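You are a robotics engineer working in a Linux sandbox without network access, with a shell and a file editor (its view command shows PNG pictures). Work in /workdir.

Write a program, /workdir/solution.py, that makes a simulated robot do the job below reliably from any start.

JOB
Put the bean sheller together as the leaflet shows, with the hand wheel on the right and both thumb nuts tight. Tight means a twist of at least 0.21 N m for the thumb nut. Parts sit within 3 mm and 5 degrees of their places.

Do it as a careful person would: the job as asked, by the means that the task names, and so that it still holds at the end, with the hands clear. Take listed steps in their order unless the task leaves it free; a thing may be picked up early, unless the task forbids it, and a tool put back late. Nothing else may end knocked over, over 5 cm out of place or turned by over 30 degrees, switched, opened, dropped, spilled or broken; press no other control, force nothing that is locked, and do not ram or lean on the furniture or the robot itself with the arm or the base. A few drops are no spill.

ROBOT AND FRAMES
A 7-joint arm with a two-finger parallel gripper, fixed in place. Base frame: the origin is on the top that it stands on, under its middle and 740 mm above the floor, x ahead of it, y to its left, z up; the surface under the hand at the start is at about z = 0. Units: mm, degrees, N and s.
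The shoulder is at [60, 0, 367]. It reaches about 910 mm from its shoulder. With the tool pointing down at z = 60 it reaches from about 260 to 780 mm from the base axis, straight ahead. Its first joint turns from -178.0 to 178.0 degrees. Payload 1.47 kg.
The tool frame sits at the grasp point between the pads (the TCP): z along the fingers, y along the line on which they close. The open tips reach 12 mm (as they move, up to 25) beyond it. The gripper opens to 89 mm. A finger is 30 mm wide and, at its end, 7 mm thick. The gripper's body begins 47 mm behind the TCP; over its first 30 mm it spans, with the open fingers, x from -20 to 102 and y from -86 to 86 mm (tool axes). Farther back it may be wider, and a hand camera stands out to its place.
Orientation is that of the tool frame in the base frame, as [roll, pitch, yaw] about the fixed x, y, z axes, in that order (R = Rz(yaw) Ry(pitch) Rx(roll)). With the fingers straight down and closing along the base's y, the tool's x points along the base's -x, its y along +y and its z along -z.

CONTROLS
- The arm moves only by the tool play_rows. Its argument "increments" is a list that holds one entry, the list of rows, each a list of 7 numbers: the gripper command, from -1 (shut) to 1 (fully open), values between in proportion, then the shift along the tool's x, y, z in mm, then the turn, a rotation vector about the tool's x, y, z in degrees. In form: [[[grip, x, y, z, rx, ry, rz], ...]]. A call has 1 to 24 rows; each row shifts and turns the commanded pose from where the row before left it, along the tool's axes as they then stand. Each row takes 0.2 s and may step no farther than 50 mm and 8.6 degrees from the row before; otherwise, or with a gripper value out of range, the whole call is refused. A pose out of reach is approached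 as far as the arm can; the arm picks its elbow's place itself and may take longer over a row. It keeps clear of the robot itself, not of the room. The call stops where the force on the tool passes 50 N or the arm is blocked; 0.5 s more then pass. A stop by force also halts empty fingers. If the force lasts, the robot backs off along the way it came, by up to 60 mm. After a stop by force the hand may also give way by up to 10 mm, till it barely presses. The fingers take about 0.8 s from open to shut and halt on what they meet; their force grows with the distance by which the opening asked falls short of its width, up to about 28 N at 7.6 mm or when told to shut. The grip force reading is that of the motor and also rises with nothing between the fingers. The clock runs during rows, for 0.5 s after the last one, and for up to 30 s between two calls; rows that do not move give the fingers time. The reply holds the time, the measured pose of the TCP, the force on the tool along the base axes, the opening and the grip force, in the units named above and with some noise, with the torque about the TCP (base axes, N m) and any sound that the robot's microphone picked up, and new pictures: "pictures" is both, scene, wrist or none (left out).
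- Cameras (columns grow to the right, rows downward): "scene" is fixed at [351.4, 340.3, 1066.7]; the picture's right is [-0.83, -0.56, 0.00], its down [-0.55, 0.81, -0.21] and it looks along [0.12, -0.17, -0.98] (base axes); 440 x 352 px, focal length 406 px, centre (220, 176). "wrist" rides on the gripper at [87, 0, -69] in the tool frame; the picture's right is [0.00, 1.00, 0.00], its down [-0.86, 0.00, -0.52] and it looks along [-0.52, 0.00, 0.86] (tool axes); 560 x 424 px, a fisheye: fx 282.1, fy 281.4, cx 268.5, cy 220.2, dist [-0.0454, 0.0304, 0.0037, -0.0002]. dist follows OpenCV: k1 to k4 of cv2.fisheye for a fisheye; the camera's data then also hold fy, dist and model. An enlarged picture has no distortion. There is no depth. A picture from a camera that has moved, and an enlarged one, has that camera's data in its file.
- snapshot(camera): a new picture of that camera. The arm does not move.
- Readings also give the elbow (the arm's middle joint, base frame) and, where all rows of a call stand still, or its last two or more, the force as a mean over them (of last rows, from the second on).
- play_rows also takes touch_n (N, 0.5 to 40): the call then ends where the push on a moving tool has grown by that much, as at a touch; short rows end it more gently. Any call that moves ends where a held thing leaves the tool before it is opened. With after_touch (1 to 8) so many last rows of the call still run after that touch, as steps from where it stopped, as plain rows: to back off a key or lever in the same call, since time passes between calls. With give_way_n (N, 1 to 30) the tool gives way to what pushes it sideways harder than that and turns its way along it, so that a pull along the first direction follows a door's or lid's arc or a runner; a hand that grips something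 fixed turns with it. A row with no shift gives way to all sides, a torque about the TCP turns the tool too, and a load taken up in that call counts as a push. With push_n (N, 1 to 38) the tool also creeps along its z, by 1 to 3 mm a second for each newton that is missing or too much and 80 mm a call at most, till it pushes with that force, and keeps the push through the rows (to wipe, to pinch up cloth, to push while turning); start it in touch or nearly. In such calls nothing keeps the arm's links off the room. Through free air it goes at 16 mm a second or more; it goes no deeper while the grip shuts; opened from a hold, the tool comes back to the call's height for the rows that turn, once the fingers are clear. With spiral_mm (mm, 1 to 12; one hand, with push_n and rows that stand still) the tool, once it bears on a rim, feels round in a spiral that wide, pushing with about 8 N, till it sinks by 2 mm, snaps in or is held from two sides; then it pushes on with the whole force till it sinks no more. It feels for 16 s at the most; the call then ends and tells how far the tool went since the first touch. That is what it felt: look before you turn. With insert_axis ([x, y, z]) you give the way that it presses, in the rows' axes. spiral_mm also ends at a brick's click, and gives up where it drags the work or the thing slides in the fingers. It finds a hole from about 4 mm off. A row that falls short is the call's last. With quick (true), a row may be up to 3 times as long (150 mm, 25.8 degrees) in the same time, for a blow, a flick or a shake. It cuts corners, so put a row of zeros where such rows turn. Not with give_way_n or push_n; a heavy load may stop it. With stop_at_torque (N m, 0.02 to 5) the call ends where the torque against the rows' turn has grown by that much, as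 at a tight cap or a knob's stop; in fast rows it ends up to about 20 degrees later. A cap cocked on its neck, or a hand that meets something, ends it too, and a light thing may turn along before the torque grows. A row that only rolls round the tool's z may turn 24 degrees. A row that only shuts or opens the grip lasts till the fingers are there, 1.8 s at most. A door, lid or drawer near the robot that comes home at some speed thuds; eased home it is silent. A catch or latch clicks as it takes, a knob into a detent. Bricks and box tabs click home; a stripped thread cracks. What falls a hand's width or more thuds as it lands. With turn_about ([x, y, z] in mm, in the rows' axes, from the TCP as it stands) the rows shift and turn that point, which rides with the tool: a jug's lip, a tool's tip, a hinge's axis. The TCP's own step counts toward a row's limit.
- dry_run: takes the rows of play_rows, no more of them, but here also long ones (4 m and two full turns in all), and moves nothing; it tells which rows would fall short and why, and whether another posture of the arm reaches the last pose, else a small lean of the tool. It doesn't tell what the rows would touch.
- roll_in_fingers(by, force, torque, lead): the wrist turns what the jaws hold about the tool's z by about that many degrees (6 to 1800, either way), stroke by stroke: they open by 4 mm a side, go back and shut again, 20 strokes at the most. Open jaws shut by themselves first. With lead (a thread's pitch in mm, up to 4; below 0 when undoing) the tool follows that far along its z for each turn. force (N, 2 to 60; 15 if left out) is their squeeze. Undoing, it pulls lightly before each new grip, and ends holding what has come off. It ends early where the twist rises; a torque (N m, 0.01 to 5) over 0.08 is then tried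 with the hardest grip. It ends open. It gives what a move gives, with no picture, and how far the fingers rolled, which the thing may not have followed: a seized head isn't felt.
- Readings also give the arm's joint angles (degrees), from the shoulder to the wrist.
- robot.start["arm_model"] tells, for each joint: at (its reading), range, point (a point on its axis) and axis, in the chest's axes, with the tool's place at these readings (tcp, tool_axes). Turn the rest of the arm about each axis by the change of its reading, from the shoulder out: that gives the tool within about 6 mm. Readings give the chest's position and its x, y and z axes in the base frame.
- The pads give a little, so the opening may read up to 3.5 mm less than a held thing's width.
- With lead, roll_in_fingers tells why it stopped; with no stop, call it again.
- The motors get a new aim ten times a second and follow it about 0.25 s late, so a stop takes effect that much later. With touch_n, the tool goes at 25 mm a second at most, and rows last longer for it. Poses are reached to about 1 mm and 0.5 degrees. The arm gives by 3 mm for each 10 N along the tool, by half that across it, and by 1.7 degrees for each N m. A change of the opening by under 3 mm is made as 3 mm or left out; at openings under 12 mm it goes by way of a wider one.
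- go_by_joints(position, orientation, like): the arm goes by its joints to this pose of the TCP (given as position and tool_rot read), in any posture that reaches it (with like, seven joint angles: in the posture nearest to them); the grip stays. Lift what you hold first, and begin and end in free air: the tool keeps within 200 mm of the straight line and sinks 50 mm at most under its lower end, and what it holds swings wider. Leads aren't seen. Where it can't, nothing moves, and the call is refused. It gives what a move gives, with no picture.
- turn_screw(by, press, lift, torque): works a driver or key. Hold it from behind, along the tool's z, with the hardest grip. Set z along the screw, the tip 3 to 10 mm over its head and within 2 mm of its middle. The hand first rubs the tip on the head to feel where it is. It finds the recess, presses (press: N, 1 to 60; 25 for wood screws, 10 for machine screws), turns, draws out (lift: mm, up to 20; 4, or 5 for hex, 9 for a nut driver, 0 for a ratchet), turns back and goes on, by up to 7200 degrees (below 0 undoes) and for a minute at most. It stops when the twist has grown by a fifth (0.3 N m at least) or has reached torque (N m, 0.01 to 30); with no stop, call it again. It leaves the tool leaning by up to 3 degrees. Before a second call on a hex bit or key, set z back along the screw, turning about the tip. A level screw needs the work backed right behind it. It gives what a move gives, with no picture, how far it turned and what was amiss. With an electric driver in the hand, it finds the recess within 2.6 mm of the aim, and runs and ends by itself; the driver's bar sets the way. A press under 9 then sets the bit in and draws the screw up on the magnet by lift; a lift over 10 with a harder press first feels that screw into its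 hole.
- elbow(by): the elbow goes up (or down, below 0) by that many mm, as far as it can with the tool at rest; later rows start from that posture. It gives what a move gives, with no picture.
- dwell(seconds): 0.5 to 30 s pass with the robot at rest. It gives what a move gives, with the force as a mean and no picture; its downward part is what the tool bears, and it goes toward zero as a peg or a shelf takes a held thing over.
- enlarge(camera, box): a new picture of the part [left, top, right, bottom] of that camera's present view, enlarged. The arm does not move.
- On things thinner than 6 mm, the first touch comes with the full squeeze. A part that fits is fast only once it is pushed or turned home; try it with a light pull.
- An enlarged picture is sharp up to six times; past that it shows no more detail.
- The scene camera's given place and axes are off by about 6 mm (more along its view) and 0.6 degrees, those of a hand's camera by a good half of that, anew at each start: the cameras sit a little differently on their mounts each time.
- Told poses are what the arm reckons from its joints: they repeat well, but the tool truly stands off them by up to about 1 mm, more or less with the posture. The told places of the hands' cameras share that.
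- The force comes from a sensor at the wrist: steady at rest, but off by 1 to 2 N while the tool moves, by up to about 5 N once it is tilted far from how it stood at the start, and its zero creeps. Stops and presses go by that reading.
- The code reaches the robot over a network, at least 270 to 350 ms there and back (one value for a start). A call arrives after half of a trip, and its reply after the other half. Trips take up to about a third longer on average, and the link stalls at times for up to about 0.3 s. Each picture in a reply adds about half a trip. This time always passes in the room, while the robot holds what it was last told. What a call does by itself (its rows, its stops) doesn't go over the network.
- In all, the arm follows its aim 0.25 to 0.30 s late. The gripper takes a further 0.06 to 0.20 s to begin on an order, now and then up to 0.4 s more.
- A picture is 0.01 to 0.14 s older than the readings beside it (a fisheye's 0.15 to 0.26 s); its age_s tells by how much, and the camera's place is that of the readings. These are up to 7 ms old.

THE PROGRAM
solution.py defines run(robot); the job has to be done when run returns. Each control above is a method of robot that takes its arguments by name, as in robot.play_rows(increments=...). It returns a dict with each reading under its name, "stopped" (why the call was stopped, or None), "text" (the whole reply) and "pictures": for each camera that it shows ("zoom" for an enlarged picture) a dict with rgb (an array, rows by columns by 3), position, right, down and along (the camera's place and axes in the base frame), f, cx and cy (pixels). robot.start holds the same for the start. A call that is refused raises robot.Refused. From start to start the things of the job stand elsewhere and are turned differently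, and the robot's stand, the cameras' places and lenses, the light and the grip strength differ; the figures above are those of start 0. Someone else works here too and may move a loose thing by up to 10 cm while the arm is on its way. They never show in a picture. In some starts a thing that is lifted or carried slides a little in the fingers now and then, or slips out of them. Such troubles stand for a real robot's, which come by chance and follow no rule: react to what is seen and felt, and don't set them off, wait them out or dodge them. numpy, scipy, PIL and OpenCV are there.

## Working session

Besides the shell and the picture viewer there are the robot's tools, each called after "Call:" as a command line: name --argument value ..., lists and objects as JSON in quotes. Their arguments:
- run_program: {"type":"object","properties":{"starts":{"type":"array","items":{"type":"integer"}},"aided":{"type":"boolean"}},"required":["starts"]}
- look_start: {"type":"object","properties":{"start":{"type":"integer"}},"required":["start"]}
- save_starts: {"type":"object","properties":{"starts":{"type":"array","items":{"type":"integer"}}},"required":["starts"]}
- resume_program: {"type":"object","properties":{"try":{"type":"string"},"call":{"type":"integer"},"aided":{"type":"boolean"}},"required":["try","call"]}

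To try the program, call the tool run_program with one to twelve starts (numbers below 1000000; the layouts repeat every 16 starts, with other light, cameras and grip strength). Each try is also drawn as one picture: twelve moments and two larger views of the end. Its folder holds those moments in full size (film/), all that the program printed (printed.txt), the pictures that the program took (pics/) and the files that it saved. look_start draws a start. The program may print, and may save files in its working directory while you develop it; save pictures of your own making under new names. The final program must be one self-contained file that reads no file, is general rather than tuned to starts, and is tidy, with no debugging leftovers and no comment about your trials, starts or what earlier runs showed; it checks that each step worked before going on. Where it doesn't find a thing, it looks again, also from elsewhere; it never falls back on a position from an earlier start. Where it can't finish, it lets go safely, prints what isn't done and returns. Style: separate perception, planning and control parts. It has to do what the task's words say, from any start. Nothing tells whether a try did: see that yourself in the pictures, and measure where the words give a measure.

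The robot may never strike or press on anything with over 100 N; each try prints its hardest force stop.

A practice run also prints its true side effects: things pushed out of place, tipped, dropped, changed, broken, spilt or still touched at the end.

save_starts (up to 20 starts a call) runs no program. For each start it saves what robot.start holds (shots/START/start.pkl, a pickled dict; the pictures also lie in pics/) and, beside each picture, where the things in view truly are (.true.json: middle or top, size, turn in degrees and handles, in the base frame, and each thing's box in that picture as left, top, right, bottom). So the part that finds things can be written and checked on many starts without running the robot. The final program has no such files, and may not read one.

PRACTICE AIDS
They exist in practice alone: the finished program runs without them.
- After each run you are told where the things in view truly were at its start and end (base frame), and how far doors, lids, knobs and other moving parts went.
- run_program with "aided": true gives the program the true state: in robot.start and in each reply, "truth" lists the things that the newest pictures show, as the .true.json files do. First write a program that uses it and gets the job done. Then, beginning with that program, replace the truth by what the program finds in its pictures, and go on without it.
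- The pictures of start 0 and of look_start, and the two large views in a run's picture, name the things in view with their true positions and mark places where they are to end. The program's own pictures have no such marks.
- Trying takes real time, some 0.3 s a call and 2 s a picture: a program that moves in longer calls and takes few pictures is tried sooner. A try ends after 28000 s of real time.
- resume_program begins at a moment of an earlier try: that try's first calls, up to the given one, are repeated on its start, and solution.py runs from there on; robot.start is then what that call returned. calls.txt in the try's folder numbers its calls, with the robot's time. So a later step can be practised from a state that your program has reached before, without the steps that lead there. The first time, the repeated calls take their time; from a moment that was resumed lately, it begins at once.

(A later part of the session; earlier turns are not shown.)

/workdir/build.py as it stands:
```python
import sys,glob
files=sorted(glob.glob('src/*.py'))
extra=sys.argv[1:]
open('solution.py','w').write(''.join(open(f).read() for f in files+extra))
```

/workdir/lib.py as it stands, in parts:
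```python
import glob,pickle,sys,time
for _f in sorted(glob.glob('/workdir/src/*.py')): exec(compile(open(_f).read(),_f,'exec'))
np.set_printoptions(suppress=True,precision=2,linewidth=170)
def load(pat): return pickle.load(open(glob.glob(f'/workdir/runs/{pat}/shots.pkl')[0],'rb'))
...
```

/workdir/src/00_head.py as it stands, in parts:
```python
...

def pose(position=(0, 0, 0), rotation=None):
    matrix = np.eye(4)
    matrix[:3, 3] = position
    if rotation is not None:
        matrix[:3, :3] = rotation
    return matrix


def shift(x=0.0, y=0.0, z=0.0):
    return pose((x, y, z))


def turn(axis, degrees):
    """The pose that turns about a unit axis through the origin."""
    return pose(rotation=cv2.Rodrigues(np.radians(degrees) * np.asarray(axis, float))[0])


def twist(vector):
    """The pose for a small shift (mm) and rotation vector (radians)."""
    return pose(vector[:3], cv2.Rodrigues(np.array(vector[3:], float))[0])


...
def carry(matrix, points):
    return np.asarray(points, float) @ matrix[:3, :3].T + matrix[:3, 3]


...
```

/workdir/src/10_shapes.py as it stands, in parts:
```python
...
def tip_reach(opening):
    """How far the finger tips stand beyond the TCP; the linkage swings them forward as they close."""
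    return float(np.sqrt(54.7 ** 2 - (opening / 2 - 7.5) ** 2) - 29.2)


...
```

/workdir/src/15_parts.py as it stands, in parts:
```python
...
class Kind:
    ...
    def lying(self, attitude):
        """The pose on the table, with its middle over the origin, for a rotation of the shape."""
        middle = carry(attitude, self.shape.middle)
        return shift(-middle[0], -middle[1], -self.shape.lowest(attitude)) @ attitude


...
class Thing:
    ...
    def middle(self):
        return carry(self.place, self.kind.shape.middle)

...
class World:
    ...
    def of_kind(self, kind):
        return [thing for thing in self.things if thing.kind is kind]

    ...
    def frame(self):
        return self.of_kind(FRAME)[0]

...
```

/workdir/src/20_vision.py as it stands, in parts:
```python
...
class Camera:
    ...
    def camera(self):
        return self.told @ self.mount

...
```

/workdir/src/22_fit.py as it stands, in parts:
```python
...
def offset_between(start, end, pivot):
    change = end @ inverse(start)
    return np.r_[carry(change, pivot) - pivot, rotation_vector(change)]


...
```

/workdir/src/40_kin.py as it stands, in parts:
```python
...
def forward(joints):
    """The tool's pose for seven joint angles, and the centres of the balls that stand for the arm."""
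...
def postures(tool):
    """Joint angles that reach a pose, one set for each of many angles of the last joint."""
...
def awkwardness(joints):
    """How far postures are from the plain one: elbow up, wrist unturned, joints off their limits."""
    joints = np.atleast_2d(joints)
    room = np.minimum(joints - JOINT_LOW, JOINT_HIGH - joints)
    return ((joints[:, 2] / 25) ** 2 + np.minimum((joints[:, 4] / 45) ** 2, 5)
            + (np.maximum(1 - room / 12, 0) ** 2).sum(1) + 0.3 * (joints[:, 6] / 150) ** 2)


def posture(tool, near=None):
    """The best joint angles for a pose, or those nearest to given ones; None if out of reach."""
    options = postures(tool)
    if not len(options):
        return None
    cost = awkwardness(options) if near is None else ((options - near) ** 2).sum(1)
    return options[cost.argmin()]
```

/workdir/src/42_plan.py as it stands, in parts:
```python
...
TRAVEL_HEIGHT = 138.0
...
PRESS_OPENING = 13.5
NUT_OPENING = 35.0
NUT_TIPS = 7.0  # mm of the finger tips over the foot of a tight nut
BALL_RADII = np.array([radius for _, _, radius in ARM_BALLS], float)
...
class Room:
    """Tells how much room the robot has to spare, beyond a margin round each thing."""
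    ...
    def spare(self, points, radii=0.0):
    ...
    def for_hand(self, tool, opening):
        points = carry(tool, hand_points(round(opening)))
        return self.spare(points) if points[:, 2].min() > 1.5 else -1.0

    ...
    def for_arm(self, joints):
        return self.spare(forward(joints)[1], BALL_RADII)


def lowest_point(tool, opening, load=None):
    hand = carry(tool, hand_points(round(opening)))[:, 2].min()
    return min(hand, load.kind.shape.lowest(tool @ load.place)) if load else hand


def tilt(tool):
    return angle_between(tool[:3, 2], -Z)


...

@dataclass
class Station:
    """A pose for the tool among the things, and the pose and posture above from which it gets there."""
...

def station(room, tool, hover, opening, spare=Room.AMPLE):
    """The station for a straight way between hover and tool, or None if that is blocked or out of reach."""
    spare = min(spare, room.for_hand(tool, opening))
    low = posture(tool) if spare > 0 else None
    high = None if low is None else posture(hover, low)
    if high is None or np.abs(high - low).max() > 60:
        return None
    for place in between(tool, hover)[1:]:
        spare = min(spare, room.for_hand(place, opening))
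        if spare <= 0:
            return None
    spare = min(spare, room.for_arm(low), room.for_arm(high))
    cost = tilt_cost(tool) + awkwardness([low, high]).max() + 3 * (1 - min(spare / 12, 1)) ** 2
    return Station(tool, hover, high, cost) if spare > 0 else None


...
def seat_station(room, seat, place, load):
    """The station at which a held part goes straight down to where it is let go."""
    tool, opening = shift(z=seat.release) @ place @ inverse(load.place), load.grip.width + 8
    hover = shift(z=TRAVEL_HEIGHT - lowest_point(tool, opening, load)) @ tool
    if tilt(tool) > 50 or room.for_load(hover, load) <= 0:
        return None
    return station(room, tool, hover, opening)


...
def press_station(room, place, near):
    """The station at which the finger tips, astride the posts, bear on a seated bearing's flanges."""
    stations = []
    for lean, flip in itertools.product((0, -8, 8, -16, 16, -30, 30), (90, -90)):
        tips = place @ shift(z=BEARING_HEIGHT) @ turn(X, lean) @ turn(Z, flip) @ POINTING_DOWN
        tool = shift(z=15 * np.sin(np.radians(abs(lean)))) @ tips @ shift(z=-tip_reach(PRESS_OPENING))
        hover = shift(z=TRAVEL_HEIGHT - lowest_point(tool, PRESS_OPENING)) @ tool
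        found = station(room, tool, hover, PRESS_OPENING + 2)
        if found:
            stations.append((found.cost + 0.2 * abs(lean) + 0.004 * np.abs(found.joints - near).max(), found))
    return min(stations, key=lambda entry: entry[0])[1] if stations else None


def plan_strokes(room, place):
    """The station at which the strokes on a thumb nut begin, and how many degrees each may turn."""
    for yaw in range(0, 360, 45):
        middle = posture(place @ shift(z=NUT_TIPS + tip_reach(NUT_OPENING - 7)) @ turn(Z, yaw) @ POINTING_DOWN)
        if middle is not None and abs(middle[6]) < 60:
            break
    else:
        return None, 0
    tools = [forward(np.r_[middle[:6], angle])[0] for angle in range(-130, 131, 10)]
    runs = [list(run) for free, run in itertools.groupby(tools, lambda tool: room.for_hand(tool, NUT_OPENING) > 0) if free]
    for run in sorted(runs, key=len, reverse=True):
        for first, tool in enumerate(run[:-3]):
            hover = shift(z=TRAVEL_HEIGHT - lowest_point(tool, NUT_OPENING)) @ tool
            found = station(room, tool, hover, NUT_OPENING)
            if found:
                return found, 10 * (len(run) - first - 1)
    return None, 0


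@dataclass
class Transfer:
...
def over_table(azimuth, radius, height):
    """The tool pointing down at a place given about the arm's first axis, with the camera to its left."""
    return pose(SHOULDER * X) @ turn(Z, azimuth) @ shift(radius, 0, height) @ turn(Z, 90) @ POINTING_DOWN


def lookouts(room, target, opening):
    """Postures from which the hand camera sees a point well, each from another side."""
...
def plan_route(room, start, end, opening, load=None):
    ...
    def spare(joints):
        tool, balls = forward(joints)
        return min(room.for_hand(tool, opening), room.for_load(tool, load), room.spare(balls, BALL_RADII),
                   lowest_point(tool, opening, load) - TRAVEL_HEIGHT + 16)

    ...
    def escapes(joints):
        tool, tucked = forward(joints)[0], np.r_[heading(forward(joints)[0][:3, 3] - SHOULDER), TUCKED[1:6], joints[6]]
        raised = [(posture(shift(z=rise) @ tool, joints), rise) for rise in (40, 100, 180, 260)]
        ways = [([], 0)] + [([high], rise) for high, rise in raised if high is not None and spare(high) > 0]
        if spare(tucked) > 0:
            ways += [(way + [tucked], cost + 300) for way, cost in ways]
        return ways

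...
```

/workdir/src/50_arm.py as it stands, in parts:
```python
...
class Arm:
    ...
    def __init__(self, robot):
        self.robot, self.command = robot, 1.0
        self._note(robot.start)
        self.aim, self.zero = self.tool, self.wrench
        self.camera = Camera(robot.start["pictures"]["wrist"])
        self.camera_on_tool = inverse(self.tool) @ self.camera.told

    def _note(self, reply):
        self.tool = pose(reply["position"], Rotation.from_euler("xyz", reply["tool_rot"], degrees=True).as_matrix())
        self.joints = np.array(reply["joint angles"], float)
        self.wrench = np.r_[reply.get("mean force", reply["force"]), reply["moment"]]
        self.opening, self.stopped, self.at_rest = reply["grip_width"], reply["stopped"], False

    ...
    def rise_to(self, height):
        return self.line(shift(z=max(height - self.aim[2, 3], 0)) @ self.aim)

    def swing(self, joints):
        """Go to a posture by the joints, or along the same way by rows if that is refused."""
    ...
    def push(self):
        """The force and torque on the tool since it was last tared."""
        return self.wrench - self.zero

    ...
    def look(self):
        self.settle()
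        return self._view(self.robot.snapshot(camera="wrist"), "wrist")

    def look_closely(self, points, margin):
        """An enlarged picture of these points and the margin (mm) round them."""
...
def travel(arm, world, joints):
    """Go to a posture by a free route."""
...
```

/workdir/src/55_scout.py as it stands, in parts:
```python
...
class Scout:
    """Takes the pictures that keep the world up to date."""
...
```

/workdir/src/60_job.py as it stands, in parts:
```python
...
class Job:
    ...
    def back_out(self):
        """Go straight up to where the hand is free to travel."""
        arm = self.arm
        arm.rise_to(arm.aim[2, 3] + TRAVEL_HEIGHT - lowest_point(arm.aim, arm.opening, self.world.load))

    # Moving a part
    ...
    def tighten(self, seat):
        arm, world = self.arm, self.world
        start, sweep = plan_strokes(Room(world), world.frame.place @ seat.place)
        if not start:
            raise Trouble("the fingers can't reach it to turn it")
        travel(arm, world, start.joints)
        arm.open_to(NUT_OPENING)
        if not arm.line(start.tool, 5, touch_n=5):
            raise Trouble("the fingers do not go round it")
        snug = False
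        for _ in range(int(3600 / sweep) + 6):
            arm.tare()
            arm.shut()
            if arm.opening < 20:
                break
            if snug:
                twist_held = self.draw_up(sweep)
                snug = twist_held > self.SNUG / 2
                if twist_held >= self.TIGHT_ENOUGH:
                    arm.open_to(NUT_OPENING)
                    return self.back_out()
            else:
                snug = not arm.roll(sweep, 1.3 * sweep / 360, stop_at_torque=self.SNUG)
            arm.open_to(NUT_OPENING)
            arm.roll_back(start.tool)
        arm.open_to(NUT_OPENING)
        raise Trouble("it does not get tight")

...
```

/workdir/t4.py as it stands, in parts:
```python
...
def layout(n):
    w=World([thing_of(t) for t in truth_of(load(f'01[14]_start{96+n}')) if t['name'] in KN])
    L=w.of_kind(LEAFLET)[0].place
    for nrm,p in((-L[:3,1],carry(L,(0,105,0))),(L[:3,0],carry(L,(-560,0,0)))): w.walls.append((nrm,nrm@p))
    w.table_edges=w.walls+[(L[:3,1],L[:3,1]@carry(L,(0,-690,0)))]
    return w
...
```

```bash
cd /workdir && cat > dev/tap.py <<'EOF'


import pickle,traceback,time
np.set_printoptions(suppress=True,precision=2,linewidth=190)
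KN={'sheller frame':FRAME,'roller bearing':BEARING,'drive roller':DRIVE_ROLLER,'pressure roller':PRESSURE_ROLLER,'feed chute':CHUTE,'finger guard':GUARD,'thumb nut':NUT,'sheller leaflet':LEAFLET,'roller rest':REST}
def PT(t,z=0): return shift(t['centre'][0],t['centre'][1],z)@turn(Z,t['yaw'])
LOG=open('log.txt','w');SHOTS=[];TAP=None
def log(*a): print(f'#{TAP.n} p{len(SHOTS)-1}',*a,file=LOG,flush=True)
def six(a,b,axes=np.eye(3),pivot=None):
    d=offset_between(a,b,a[:3,3] if pivot is None else pivot);return np.r_[d[:3]@axes,np.degrees(d[3:]@axes)].round(1)
class Tap:
    def __init__(s,r): s.r=r;s.start=r.start;s.Refused=r.Refused;s.n=0;s.last=r.start;s.truth=None;s.tag='';s.known={}
    def __getattr__(s,name):
        def f(**k):
            try: r=getattr(s.r,name)(**k)
            except s.r.Refused as e: log('   REFUSED',name,str(e)[:200]);raise
            s.n+=1
            if 'position' in r: s.last=r
            l=s.last
            if r.get('pictures'): s.truth=r.get('truth')
            for p in r.get('pictures',{}).values(): SHOTS.append(dict(p,call=s.n,tag=s.tag,truth=r.get('truth'),tool=pose(l['position'],Rotation.from_euler('xyz',l['tool_rot'],degrees=True).as_matrix()),opening=l['grip_width']))
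            if r.get('stopped') and 'as much as was asked' not in r['stopped'] and 'amount asked' not in r['stopped']: log('   STOP',name,r['stopped'][:110],r.get('force'),r.get('position'),r.get('grip_width'))
            for key in r:
                if 'sound' in key or 'heard' in key or 'micro' in key:
                    if r[key]: log('   SOUND',r[key])
            return r
        return f
def watch(cls,name,after=None,before=None):
    inner=getattr(cls,name)
    def f(s,*a,**k):
        old,TAP.tag=TAP.tag,name;b=before(s,*a) if before else None
        try: r=inner(s,*a,**k)
        except Trouble as e: log(' TROUBLE in',name,e);raise
        finally: TAP.tag=old
        if after: log(' ',name,*after(s,r,b,*a))
        return r
    setattr(cls,name,f)
LAST=[]
_refine=refine
def refine(*a,**k):
    f=_refine(*a,**k);LAST.append(round(f.support,2));return f
def sup():
    r=list(LAST);LAST.clear();return r if len(r)<4 else max(r)
watch(Scout,'measure',lambda s,r,b,th:(th.kind.name,six(b,th.place,b[:3,:3]),sup()),lambda s,th:(LAST.clear(),th.place)[1])
watch(Scout,'measure_load',lambda s,r,b:(six(b,s.world.load.place),sup()),lambda s:(LAST.clear(),s.world.load.place)[1])
watch(Scout,'align',lambda s,r,b:(six(b[0],s.world.load.place),six(b[1],s.world.frame.place,b[1][:3,:3]),sup()),lambda s:(LAST.clear(),s.world.load.place,s.world.frame.place)[1:])
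watch(Scout,'inspect',lambda s,r,b,seat,*_:(r and round(r,1),sup(),[(t['centre'][2],t['tilt']) for t in TAP.truth or [] if KN.get(t['name']) is seat.kind and np.linalg.norm(t['centre']-carry(s.world.frame.place@seat.place,seat.kind.shape.middle))<20]),lambda *a:LAST.clear())
watch(Scout,'calibrate',lambda s,r,b:(six(np.eye(4),s.arm.camera.mount),))
watch(Job,'fill',None,lambda s,seat,*_:log('SEAT',seat.name,TAP.last['clock']))
watch(Job,'pick',lambda s,r,b,th,g,st:(th.middle.round(),'tilt',round(tilt(st.tool)),'cost',round(st.cost,1),'w',g.width,s.arm.opening,st.joints.round()))
watch(Job,'lower',lambda s,r,b,seat,T:(r,six(T,s.arm.tool,s.world.frame.place[:3,:3]),s.arm.push[:3].round(),s.arm.joints.round()))
watch(Job,'set_down',lambda s,r,b,g,st:(g[:3,3].round(),))
watch(Job,'press_home',lambda *a:())
watch(Job,'draw_up',lambda s,r,b,sw:(round(r,2),sw))
watch(Job,'tighten',lambda s,*a:())
watch(Job,'bring');watch(Job,'take_stock')
watch(Arm,'push_down',lambda s,r,b,h,*_:(round(s.tool[2,3]-h,1),s.push[:3].round(),s.opening))
_run=run
def run(robot):
    global TAP
    TAP=Tap(robot)
    try: _run(TAP)
    except Exception: log(traceback.format_exc()[-1500:]);print('crash')
    log('END',TAP.last['clock'],'cpu',round(time.process_time()))
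    pickle.dump(SHOTS,open('shots.pkl','wb'))
EOF
cat > dev/truth.py <<'EOF'


def thing_of(t):
    k=KN[t['name']];c=t['centre']
    if k is DRIVE_ROLLER: T=PT(t,36)@shift(-8) if c[2]>33 else PT(t)@k.lying(k.upright)
    elif k is PRESSURE_ROLLER: T=PT(t,c[2])
    else:
        if t['tilt']>5 or t['foot_top_z'][0]>2: return None
        T=PT(t)
    return Thing(k,T)
def survey(s):
    a,w=s.arm,s.world;tr={};first=not w.things;TAP.tag='survey'
    if first: a.rise_to(400)
    for az in range(-98,71,24):
        q=posture(over_table(az,330,400))
        if first: a.swing(q)
        else: travel(a,w,q)
        a.look()
        for t in TAP.truth:
            if t['name'] in KN: tr[(t['name'],tuple(np.round(np.array(t['centre'])/8)))]=t
    F=[thing_of(t) for t in tr.values() if t['name']=='sheller frame'][-1];things=[]
    for t in tr.values():
        k=KN[t['name']];c=np.array(t['centre'])
        if any(seat.kind is k and np.linalg.norm(c-carry(F.place@pl,k.shape.middle))<12 for seat,pl in w.built.items()): continue
        if w.load and t['foot_top_z'][0]>200: continue
        th=thing_of(t)
        if th is None:
            log('ODD',t)
            for q in lookouts(Room(w),c,a.opening)[:3]: travel(a,w,q);a.look();a.look_closely(c[None],k.shape.radius+15)
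        else:
            if not first and not any(o.kind is k and np.linalg.norm(o.middle-th.middle)<5 for o in w.things): log('MOVED',t)
            things.append(th)
    w.things=things
    if first:
        L=w.of_kind(LEAFLET)[0].place
        for nrm,p in((-L[:3,1],carry(L,(0,105,0))),(L[:3,0],carry(L,(-560,0,0)))): w.walls.append((nrm,nrm@p))
        w.table_edges=w.walls+[(L[:3,1],L[:3,1]@carry(L,(0,-690,0)))]
        s.calibrate()
Scout.survey=survey;Job.ATTEMPTS=4
EOF
cat > mock.py <<'EOF'
# kinematic smoke test of the job logic
import sys,os,glob,pickle
src=''.join(open(f).read() for f in sorted(glob.glob('src/*.py'))+['dev/tap.py','dev/truth.py']);exec(compile(src,'sol','exec'))
class Refused(Exception): pass
class Mock:
    Refused=Refused
    def __init__(s,n):
        S=pickle.load(open(glob.glob(f'runs/01[14]_start{96+n}/shots.pkl')[0],'rb'));s.tr=list({(t['name'],tuple(t['centre'])):t for p in S for t in p.get('truth') or []}.values())
        s.pic=[p for p in S if p.get('model')=='fisheye'][0];s.q=TUCKED.copy();s.T=forward(s.q)[0];s.w=88.7;s.mz=0;s.turned=0;s.t=0;s.start=s.rep();s.start['pictures']={'wrist':s.p()}
    def p(s):
        C=s.T@CAMERA_ON_TOOL;return dict(s.pic,position=C[:3,3],right=C[:3,0],down=C[:3,1],along=C[:3,2])
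    def rep(s,st=None): return {'clock':round(s.t),'position':s.T[:3,3],'tool_rot':Rotation.from_matrix(s.T[:3,:3]).as_euler('xyz',degrees=True),'joint angles':s.q,'force':[0,0,0],'moment':[0,0,s.mz],'grip_width':s.w,'stopped':st}
    def play_rows(s,increments,**k):
        rows=increments[0];assert 1<=len(rows)<=24;s.t+=.8
        for r in rows:
            assert np.linalg.norm(r[1:4])<=50 and (np.linalg.norm(r[4:])<=8.6 or (abs(r[6])<=24 and r[4]==r[5]==0)),r
            s.T=s.T@twist(np.r_[r[1:4],np.radians(r[4:])]);q=posture(s.T,s.q);s.t+=.2
            if q is None: log('UNREACHABLE',s.T[:3,3])
            else:
                if np.abs(q-s.q).max()>40: log('JUMP',s.q.round(),q.round())
                s.q=q
            s.w=max((r[0]+1)*44.4,WIDTH[0] if r[0]==-1 else 0)
        s.mz=.4 if rows[0][6]==3 and s.turned>1500 else 0
        if s.mz: s.turned=0
        if 'stop_at_torque' in k:
            s.turned+=sum(r[6] for r in rows)
            if s.turned>1500: return s.rep('torque amount asked')
        return s.rep()
    def go_by_joints(s,position,orientation,like): s.q=np.array(like);s.T=forward(s.q)[0];s.t+=3;return s.rep()
    def dwell(s,seconds): s.t+=1;return s.rep()
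    def snapshot(s,camera): return {'pictures':{'wrist':s.p()},'truth':s.tr}
    def enlarge(s,camera,box): return {'pictures':{'zoom':s.p()},'truth':s.tr}
WIDTH=[0]
_pick=Job.pick
def pick(s,th,g,st): WIDTH[0]=g.width;return _pick(s,th,g,st)
Job.pick=pick
search=lambda shape,place,*a,**k:place
def refine(shape,start,*a,**k): return Fit(start,.7)
calibrate=lambda shape,place,views:(np.eye(4),place)
for n in eval(sys.argv[1]):
    LOG=open(f'v/mock{n}.txt','w');t0=time.time();run(Mock(n));SHOTS.clear();print(n,round(time.time()-t0),os.popen(f'grep -E "TROUBLE|JUMP|UNREACH|Error|END|set_down" v/mock{n}.txt | cut -c1-150| uniq | head -6').read())
EOF
(python3 mock.py "[15,0,1,2,3,4,5,6]" > v/m1.txt 2>&1 & python3 mock.py "[7,8,9,10,11,12,13,14]" > v/m2.txt 2>&1; wait); cat v/m1.txt v/m2.txt | grep -v '^$'
```

```text
The bean sheller is assembled and both thumb nuts are tight.
15 6 #96 p23 JUMP [ -16.   -4.   -0.  163.  -16.   39. -107.] [  34.    0.  -51.  164.  -19.   35. -106.]
#397 p74 END 529 cpu 6
The bean sheller is assembled and both thumb nuts are tight.
0 6 #350 p68   set_down [ 366. -257.    0.]
#420 p76 END 570 cpu 12
The bean sheller is assembled and both thumb nuts are tight.
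1 7 #173 p36   set_down [ 388. -229.    0.]
#429 p76 END 603 cpu 18
The bean sheller is assembled and both thumb nuts are tight.
2 6 #85 p20 JUMP [ 30.  -1. -18. 169.   9.  22.  13.] [ 70.  -1. -58. 169.   9.  21.  13.]
#401 p74 END 539 cpu 24
The bean sheller is assembled and both thumb nuts are tight.
3 4 #214 p47 JUMP [ 39.  -3.  -6. 168.  29.  20.  45.] [113.   1. -78. 168.  35.  18.  40.]
#217 p47 JUMP [128.  10. -89. 166.  52.  25.  29.] [ 76. -13. -53. 170.  -4.  23.  68.]
#229 p50 JUMP [-76.  -1.  37. 163. -11.  27. -22.] [-123.   -1.   85.  163.  -11.   26.  -22.]
#367 p72 JUMP [-43.  -1.   0. 154.   0.  27. 158.] [-123.   -7.   82.  154.   14.   28.  166.]
#367 p72 JUMP [-123.   -7.   82.  154.   14.   28.  166.] [-130.  -58.   90.  148.   71.   64.  146.]
#367 p72 JUMP [-130.  -58.   90.  148.   71.   64.  164.] [-95.  40.  68. 127. 128. -49. 103.]
The bean sheller is assembled and both thumb nuts are tight.
4 5 #98 p23 JUMP [-31.  -4.  51. 179.  29.   6. 140.] [-44.  31.  68. 163. 102. -30.  68.]
#101 p23 JUMP [-65.  25.  90. 157. 132. -34.  37.] [-34. -54.  62. 176.  57.  57. 121.]
#399 p74 END 535 cpu 33
The bean sheller is assembled and both thumb nuts are tight.
5 8 #449 p74 END 606 cpu 42
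The bean sheller is assembled and both thumb nuts are tight.
6 6 #86 p20 JUMP [-30.  -1.  13. 169.  -9.  22. -12.] [-85.   0.  68. 168. -11.  21. -10.]
#143 p32 JUMP [-59.  -0.  22. 158. -12.  31. -30.] [-106.    1.   68.  157.  -14.   31.  -28.]
#158 p35 JUMP [ 45.  -5.  -5. 167.   6.  33.   9.] [ 95.  -0. -54. 167.   9.  27.   8.]
#168 p36 JUMP [  4.  -2.  -6. 145.  13.  49.  34.] [ 79.  -1. -80. 147.  14.  45.  34.]
#172 p36   set_down [365.  54.   0.]
#386 p74 JUMP [  5. -36. -40. 179. -39.  37. 159.] [-46. -36.  40. 179.  39.  37. 130.]
The bean sheller is assembled and both thumb nuts are tight.
7 6 #399 p74 END 536 cpu 7
The bean sheller is assembled and both thumb nuts are tight.
8 8 #173 p38 JUMP [ 44.  -1.  -8. 157.  23.  19. -69.] [ 97.  -0. -60. 157.  23.  18. -69.]
#365 p72 JUMP [ 40.   3.   0. 148.   0.  28. 159.] [107.   9. -65. 148.  16.  29. 166.]
#365 p72 JUMP [128.  61. -88. 142.  73.  66. 166.] [ 26.  27.  18. 115. 168. -40.  66.]
#403 p74 END 546 cpu 15
The bean sheller is assembled and both thumb nuts are tight.
9 5 #402 p74 END 543 cpu 20
The bean sheller is assembled and both thumb nuts are tight.
10 5 #105 p23 JUMP [-11.   6.  -5. 167.  26.  29. 122.] [ 48.   0. -67. 166.  19.  35. 127.]
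#407 p74 END 558 cpu 26
The bean sheller is assembled and both thumb nuts are tight.
11 5 #400 p74 END 537 cpu 31
The bean sheller is assembled and both thumb nuts are tight.
12 5 #101 p23 JUMP [-11.   3. -12. 154.  -6.  43. -99.] [ 63.   0. -85. 152.  -6.  48. -99.]
#221 p50 JUMP [  61.   -1.  -38.  162.   19.   37. -161.] [ 107.    0.  -82.  162.   21.   36. -163.]
#342 p68   set_down [ 450. -182.    0.]
#411 p76 END 542 cpu 35
The bean sheller is assembled and both thumb nuts are tight.
13 6 #400 p74 END 537 cpu 41
The bean sheller is assembled and both thumb nuts are tight.
14 5 #165 p38 JUMP [ 54.  -1. -21. 163. -32.  11.  63.] [116.  -0. -84. 163. -34.  10.  65.]
#393 p74 END 516 cpu 46
```

```bash
cd /workdir && python3 - <<'EOF'
p='src/42_plan.py';s=open(p).read()
s=s.replace('def station(room, tool, hover, opening, spare=Room.AMPLE):','def station(room, tool, hover, opening, near=None):')
s=s.replace('''    spare = min(spare, room.for_hand(tool, opening))
    low = posture(tool) if spare > 0 else None''','''    spare = room.for_hand(tool, opening)
    low = posture(tool, near) if spare > 0 else None''')
a=s.index('def plan_strokes');b=s.index('@dataclass\nclass Transfer')
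s=s[:a]+'''def plan_strokes(room, place):
    """The station at which the strokes on a thumb nut begin, and how many degrees each may turn."""
    grip = place @ shift(z=NUT_TIPS + tip_reach(NUT_OPENING - 7)) @ POINTING_DOWN
    options = np.vstack([postures(grip @ turn(Z, yaw)) for yaw in (0, 120, 240)]) * (1, 1, 1, 1, 1, 1, 0)
    if not len(options):
        return None, 0
    middle = options[awkwardness(options).argmin()]
    stroke = [np.r_[middle[:6], last] for last in range(-130, 131, 10)]
    runs = itertools.groupby(stroke, lambda joints: room.for_hand(forward(joints)[0], NUT_OPENING) > 0)
    for run in sorted((list(run) for free, run in runs if free), key=len, reverse=True):
        for first, joints in enumerate(run[:-3]):
            tool = forward(joints)[0]
            found = station(room, tool, raised(tool, NUT_OPENING), NUT_OPENING, joints)
            if found:
                return found, 10 * (len(run) - first - 1)
    return None, 0


'''+s[b:]
s=s.replace('''def tilt(tool):''','''def raised(tool, opening, load=None):
    """The pose straight over or under this one at which the hand and its load are free to travel."""
    return shift(z=TRAVEL_HEIGHT - lowest_point(tool, opening, load)) @ tool


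def tilt(tool):''')
s=s.replace("hover = shift(z=TRAVEL_HEIGHT - lowest_point(tool, opening, load)) @ tool\n    if tilt","hover = raised(tool, opening, load)\n    if tilt")
s=s.replace('''        hover = shift(z=TRAVEL_HEIGHT - lowest_point(tool, PRESS_OPENING)) @ tool
        found = station(room, tool, hover, PRESS_OPENING + 2)''','''        found = station(room, tool, raised(tool, PRESS_OPENING), PRESS_OPENING + 2)''')
s=s.replace('''        raised = [(posture(shift(z=rise) @ tool, joints), rise) for rise in (40, 100, 180, 260)]
        ways = [([], 0)] + [([high], rise) for high, rise in raised if''','''        higher = [(posture(shift(z=rise) @ tool, joints), rise) for rise in (40, 100, 180, 260)]
        ways = [([], 0)] + [([high], rise) for high, rise in higher if''')
open(p,'w').write(s)
p='src/60_job.py';s=open(p).read()
s=s.replace('''        arm = self.arm
        arm.rise_to(arm.aim[2, 3] + TRAVEL_HEIGHT - lowest_point(arm.aim, arm.opening, self.world.load))
''','''        self.arm.rise_to(raised(self.arm.aim, self.arm.opening, self.world.load)[2, 3])
''')
open(p,'w').write(s)
EOF
(python3 mock.py "[3,6]" > v/m1.txt 2>&1 & python3 mock.py "[8,4]" > v/m2.txt 2>&1; wait); cat v/m1.txt v/m2.txt | grep -v '^$' | grep -v "  [-0-9]*\.  *-\?[0-4]\. .*JUMPX" | cut -c1-130; grep -h draw_up v/mock{3,6,8,4}.txt; python3 build.py dev/tap.py dev/truth.py
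```

```text
The bean sheller is assembled and both thumb nuts are tight.
3 9 #214 p47 JUMP [ 39.  -3.  -6. 168.  29.  20.  45.] [113.   1. -78. 168.  35.  18.  40.]
#217 p47 JUMP [128.  10. -89. 166.  52.  25.  29.] [ 76. -13. -53. 170.  -4.  23.  68.]
#229 p50 JUMP [-76.  -1.  37. 163. -11.  27. -22.] [-123.   -1.   85.  163.  -11.   26.  -22.]
#406 p74 END 555 cpu 9
right thumb nut: the fingers can't reach it to turn it
right thumb nut: the fingers can't reach it to turn it
right thumb nut: the fingers can't reach it to turn it
right thumb nut: the fingers can't reach it to turn it
Not done: right thumb nut
6 11 #86 p20 JUMP [-30.  -1.  13. 169.  -9.  22. -12.] [-85.   0.  68. 168. -11.  21. -10.]
#143 p32 JUMP [-59.  -0.  22. 158. -12.  31. -30.] [-106.    1.   68.  157.  -14.   31.  -28.]
#158 p35 JUMP [ 45.  -5.  -5. 167.   6.  33.   9.] [ 95.  -0. -54. 167.   9.  27.   8.]
#168 p36 JUMP [  4.  -2.  -6. 145.  13.  49.  34.] [ 79.  -1. -80. 147.  14.  45.  34.]
#172 p36   set_down [365.  54.   0.]
#381 p74  TROUBLE in tighten the fingers can't reach it to turn it
The bean sheller is assembled and both thumb nuts are tight.
8 9 #173 p38 JUMP [ 44.  -1.  -8. 157.  23.  19. -69.] [ 97.  -0. -60. 157.  23.  18. -69.]
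#404 p74 END 549 cpu 10
The bean sheller is assembled and both thumb nuts are tight.
4 6 #98 p23 JUMP [-31.  -4.  51. 179.  29.   6. 140.] [-44.  31.  68. 163. 102. -30.  68.]
#101 p23 JUMP [-65.  25.  90. 157. 132. -34.  37.] [-34. -54.  62. 176.  57.  57. 121.]
#399 p74 END 535 cpu 16
#331 p64   draw_up 0.4 260
#399 p72   draw_up 0.4 260
#348 p66   draw_up 0.4 260
#327 p64   draw_up 0.4 260
#397 p72   draw_up 0.4 260
#324 p64   draw_up 0.4 260
#392 p72   draw_up 0.4 260
```

```bash
cd /workdir && python3 - <<'EOF'
exec(open('t4.py').read().split("if __name__")[0])
for n in range(16):
    w=layout(n);print(n,[ (np.hypot(*(carry(w.frame.place@s.place,(0,0,0))-SHOULDER)[:2])).round() for s in SEATS[-2:]],end='; ')
w=layout(6);place=w.frame.place@SEATS[-1].place;print(place[:3,3])
grip = place @ shift(z=NUT_TIPS + tip_reach(NUT_OPENING - 7)) @ POINTING_DOWN
for yaw in (0,120,240):
    o=postures(grip@turn(Z,yaw));print(len(o),o[awkwardness(o).argsort()[:2]].round() if len(o) else '')
for s in SEATS: w.built[s]=s.place
w.things=[t for t in w.things if t.kind in (FRAME,REST,LEAFLET)]
room=Room(w)
o=np.vstack([postures(grip @ turn(Z, yaw)) for yaw in (0, 120, 240)]) * (1, 1, 1, 1, 1, 1, 0);m=o[awkwardness(o).argmin()];print(m)
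for last in range(-130,131,20):
    q=np.r_[m[:6],last];T=forward(q)[0];h=posture(raised(T,35),q);print(last,round(room.for_hand(T,35),1),round(room.for_arm(q),1),None if h is None else h.round())
EOF
```

```text
0 [np.float64(471.0), np.float64(538.0)]; 1 [np.float64(409.0), np.float64(365.0)]; 2 [np.float64(308.0), np.float64(243.0)]; 3 [np.float64(290.0), np.float64(347.0)]; 4 [np.float64(519.0), np.float64(402.0)]; 5 [np.float64(166.0), np.float64(265.0)]; 6 [np.float64(280.0), np.float64(209.0)]; 7 [np.float64(365.0), np.float64(481.0)]; 8 [np.float64(304.0), np.float64(376.0)]; 9 [np.float64(371.0), np.float64(266.0)]; 10 [np.float64(294.0), np.float64(413.0)]; 11 [np.float64(338.0), np.float64(288.0)]; 12 [np.float64(318.0), np.float64(249.0)]; 13 [np.float64(358.0), np.float64(268.0)]; 14 [np.float64(426.0), np.float64(348.0)]; 15 [np.float64(292.0), np.float64(340.0)]; [255.87 -73.15 113.  ]
118 [[-46. -37.  40. 179.  39.  38.  43.]
 [  5. -37. -40. 179. -39.  38.  91.]]
136 [[   5.  -37.  -40.  179.  -39.   38. -149.]
 [   7.  -38.  -42.  179.  -41.   39. -148.]]
118 [[  5. -37. -40. 179. -39.  38. -29.]
 [-46. -37.  40. 179.  39.  38. -77.]]
[-45.72 -36.79  39.67 178.81  38.68  37.72  -0.  ]
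-130 2.6 -32.0 [ -46.  -44.   39.  178.   37.   45. -130.]
-110 2.6 -32.0 [ -46.  -44.   39.  178.   37.   45. -110.]
-90 2.6 -32.0 [-46. -44.  39. 178.  37.  45. -90.]
-70 2.7 -32.0 [-46. -44.  39. 178.  37.  45. -70.]
-50 1.6 -32.0 [-46. -44.  39. 178.  37.  45. -50.]
-30 2.6 -32.0 [-46. -44.  39. 178.  37.  45. -30.]
-10 2.6 -32.0 [-46. -44.  39. 178.  37.  45. -10.]
10 2.7 -32.0 [-46. -44.  39. 178.  37.  45.  10.]
30 2.7 -32.0 [-46. -44.  39. 178.  37.  45.  30.]
50 2.6 -32.0 [-46. -44.  39. 178.  37.  45.  50.]
70 2.6 -32.0 [-46. -44.  39. 178.  37.  45.  70.]
90 2.6 -32.0 [-46. -44.  39. 178.  37.  45.  90.]
110 2.5 -32.0 [-46. -44.  39. 178.  37.  45. 110.]
130 1.6 -32.0 [-46. -44.  39. 178.  37.  45. 130.]
```

```bash
cd /workdir && python3 - <<'EOF'
p='src/42_plan.py';s=open(p).read()
s=s.replace('''        return self.spare(forward(joints)[1], BALL_RADII)
''','''        return self.spare(forward(joints)[1], BALL_RADII)

    def plainest(self, options):
        """The least awkward of these postures that leaves the arm room, or None."""
        ranked = options[awkwardness(options).argsort()]
        return next((joints for joints in ranked[:60:3] if self.for_arm(joints) > 5), None)
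''')
s=s.replace('''def station(room, tool, hover, opening, near=None):''','''def station(room, tool, hover, opening, low=None):''')
s=s.replace('''    low = posture(tool, near) if spare > 0 else None
''','''    if spare <= 0:
        return None
    low = room.plainest(postures(tool)) if low is None else low
''')
s=s.replace('''    options = np.vstack([postures(grip @ turn(Z, yaw)) for yaw in (0, 120, 240)]) * (1, 1, 1, 1, 1, 1, 0)
    if not len(options):
        return None, 0
    middle = options[awkwardness(options).argmin()]
''','''    middle = room.plainest(np.vstack([postures(grip @ turn(Z, yaw)) for yaw in (0, 180)]) * (1, 1, 1, 1, 1, 1, 0))
    if middle is None:
        return None, 0
''')
open(p,'w').write(s)
EOF
(python3 mock.py "[6,1]" > v/m1.txt 2>&1 & python3 mock.py "[5,11]" > v/m2.txt 2>&1; wait); cat v/m1.txt v/m2.txt | grep -v '^$' | grep -v JUMP | cut -c1-130; grep -h "lower" v/mock{5,6}.txt | grep -v SEAT | cut -d']' -f3 | tr '\n' ']'; python3 build.py dev/tap.py dev/truth.py
```

```text
The bean sheller is assembled and both thumb nuts are tight.
#172 p36   set_down [365.  54.   0.]
#424 p76 END 581 cpu 7
The bean sheller is assembled and both thumb nuts are tight.
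1 7 #175 p36   set_down [ 60. 400.   0.]
#432 p76 END 612 cpu 14
The bean sheller is assembled and both thumb nuts are tight.
5 9 #449 p74 END 606 cpu 11
The bean sheller is assembled and both thumb nuts are tight.
11 5 #400 p74 END 537 cpu 16
 [ 62.   2. -77. 169.  26.  30.   8.] [  11.    4.    0.  168.    0.    8. -120.] [ 10.  -1.  -6. 170. -18.  20. -19.] [   6.  -10.  -27.  171.    9.   36. -159.] [ 11.  -7.   0. 168.   0.  18.  60.] [  3. -13.   0. 178.   0.  15. -38.] [ -4.  -3.   0. 173.   0.  10.  45.] [  3. -19.   5. 170.  -6.  37. 152.] [ 40. -10. -39. 160. 167. -28. -28.] [ 14. -18.  -0. 170.   0.  28. -27.] [-41.   7.  -0. 164.   0.   9. 136.] [-89.   5.  68. 168. -24.  21.  -1.] [-19.   9.  -4. 157. -14.  33.  78.] [-97.   5.  57. 157. -23.  30. -22.] [-17.  -9.   0. 169.  -7.  30. -13.] [-31.  -7.  -0. 172.   0.  15.  56.] [-27.   3.   0. 165.   0.  12. 150.] [-31. -18.   0. 172.   0.  27.  56.] [-44. -13.   0. 167.   0.  26.  13.] [  3. -38. -37. 179. -36.  39. -91.]
```

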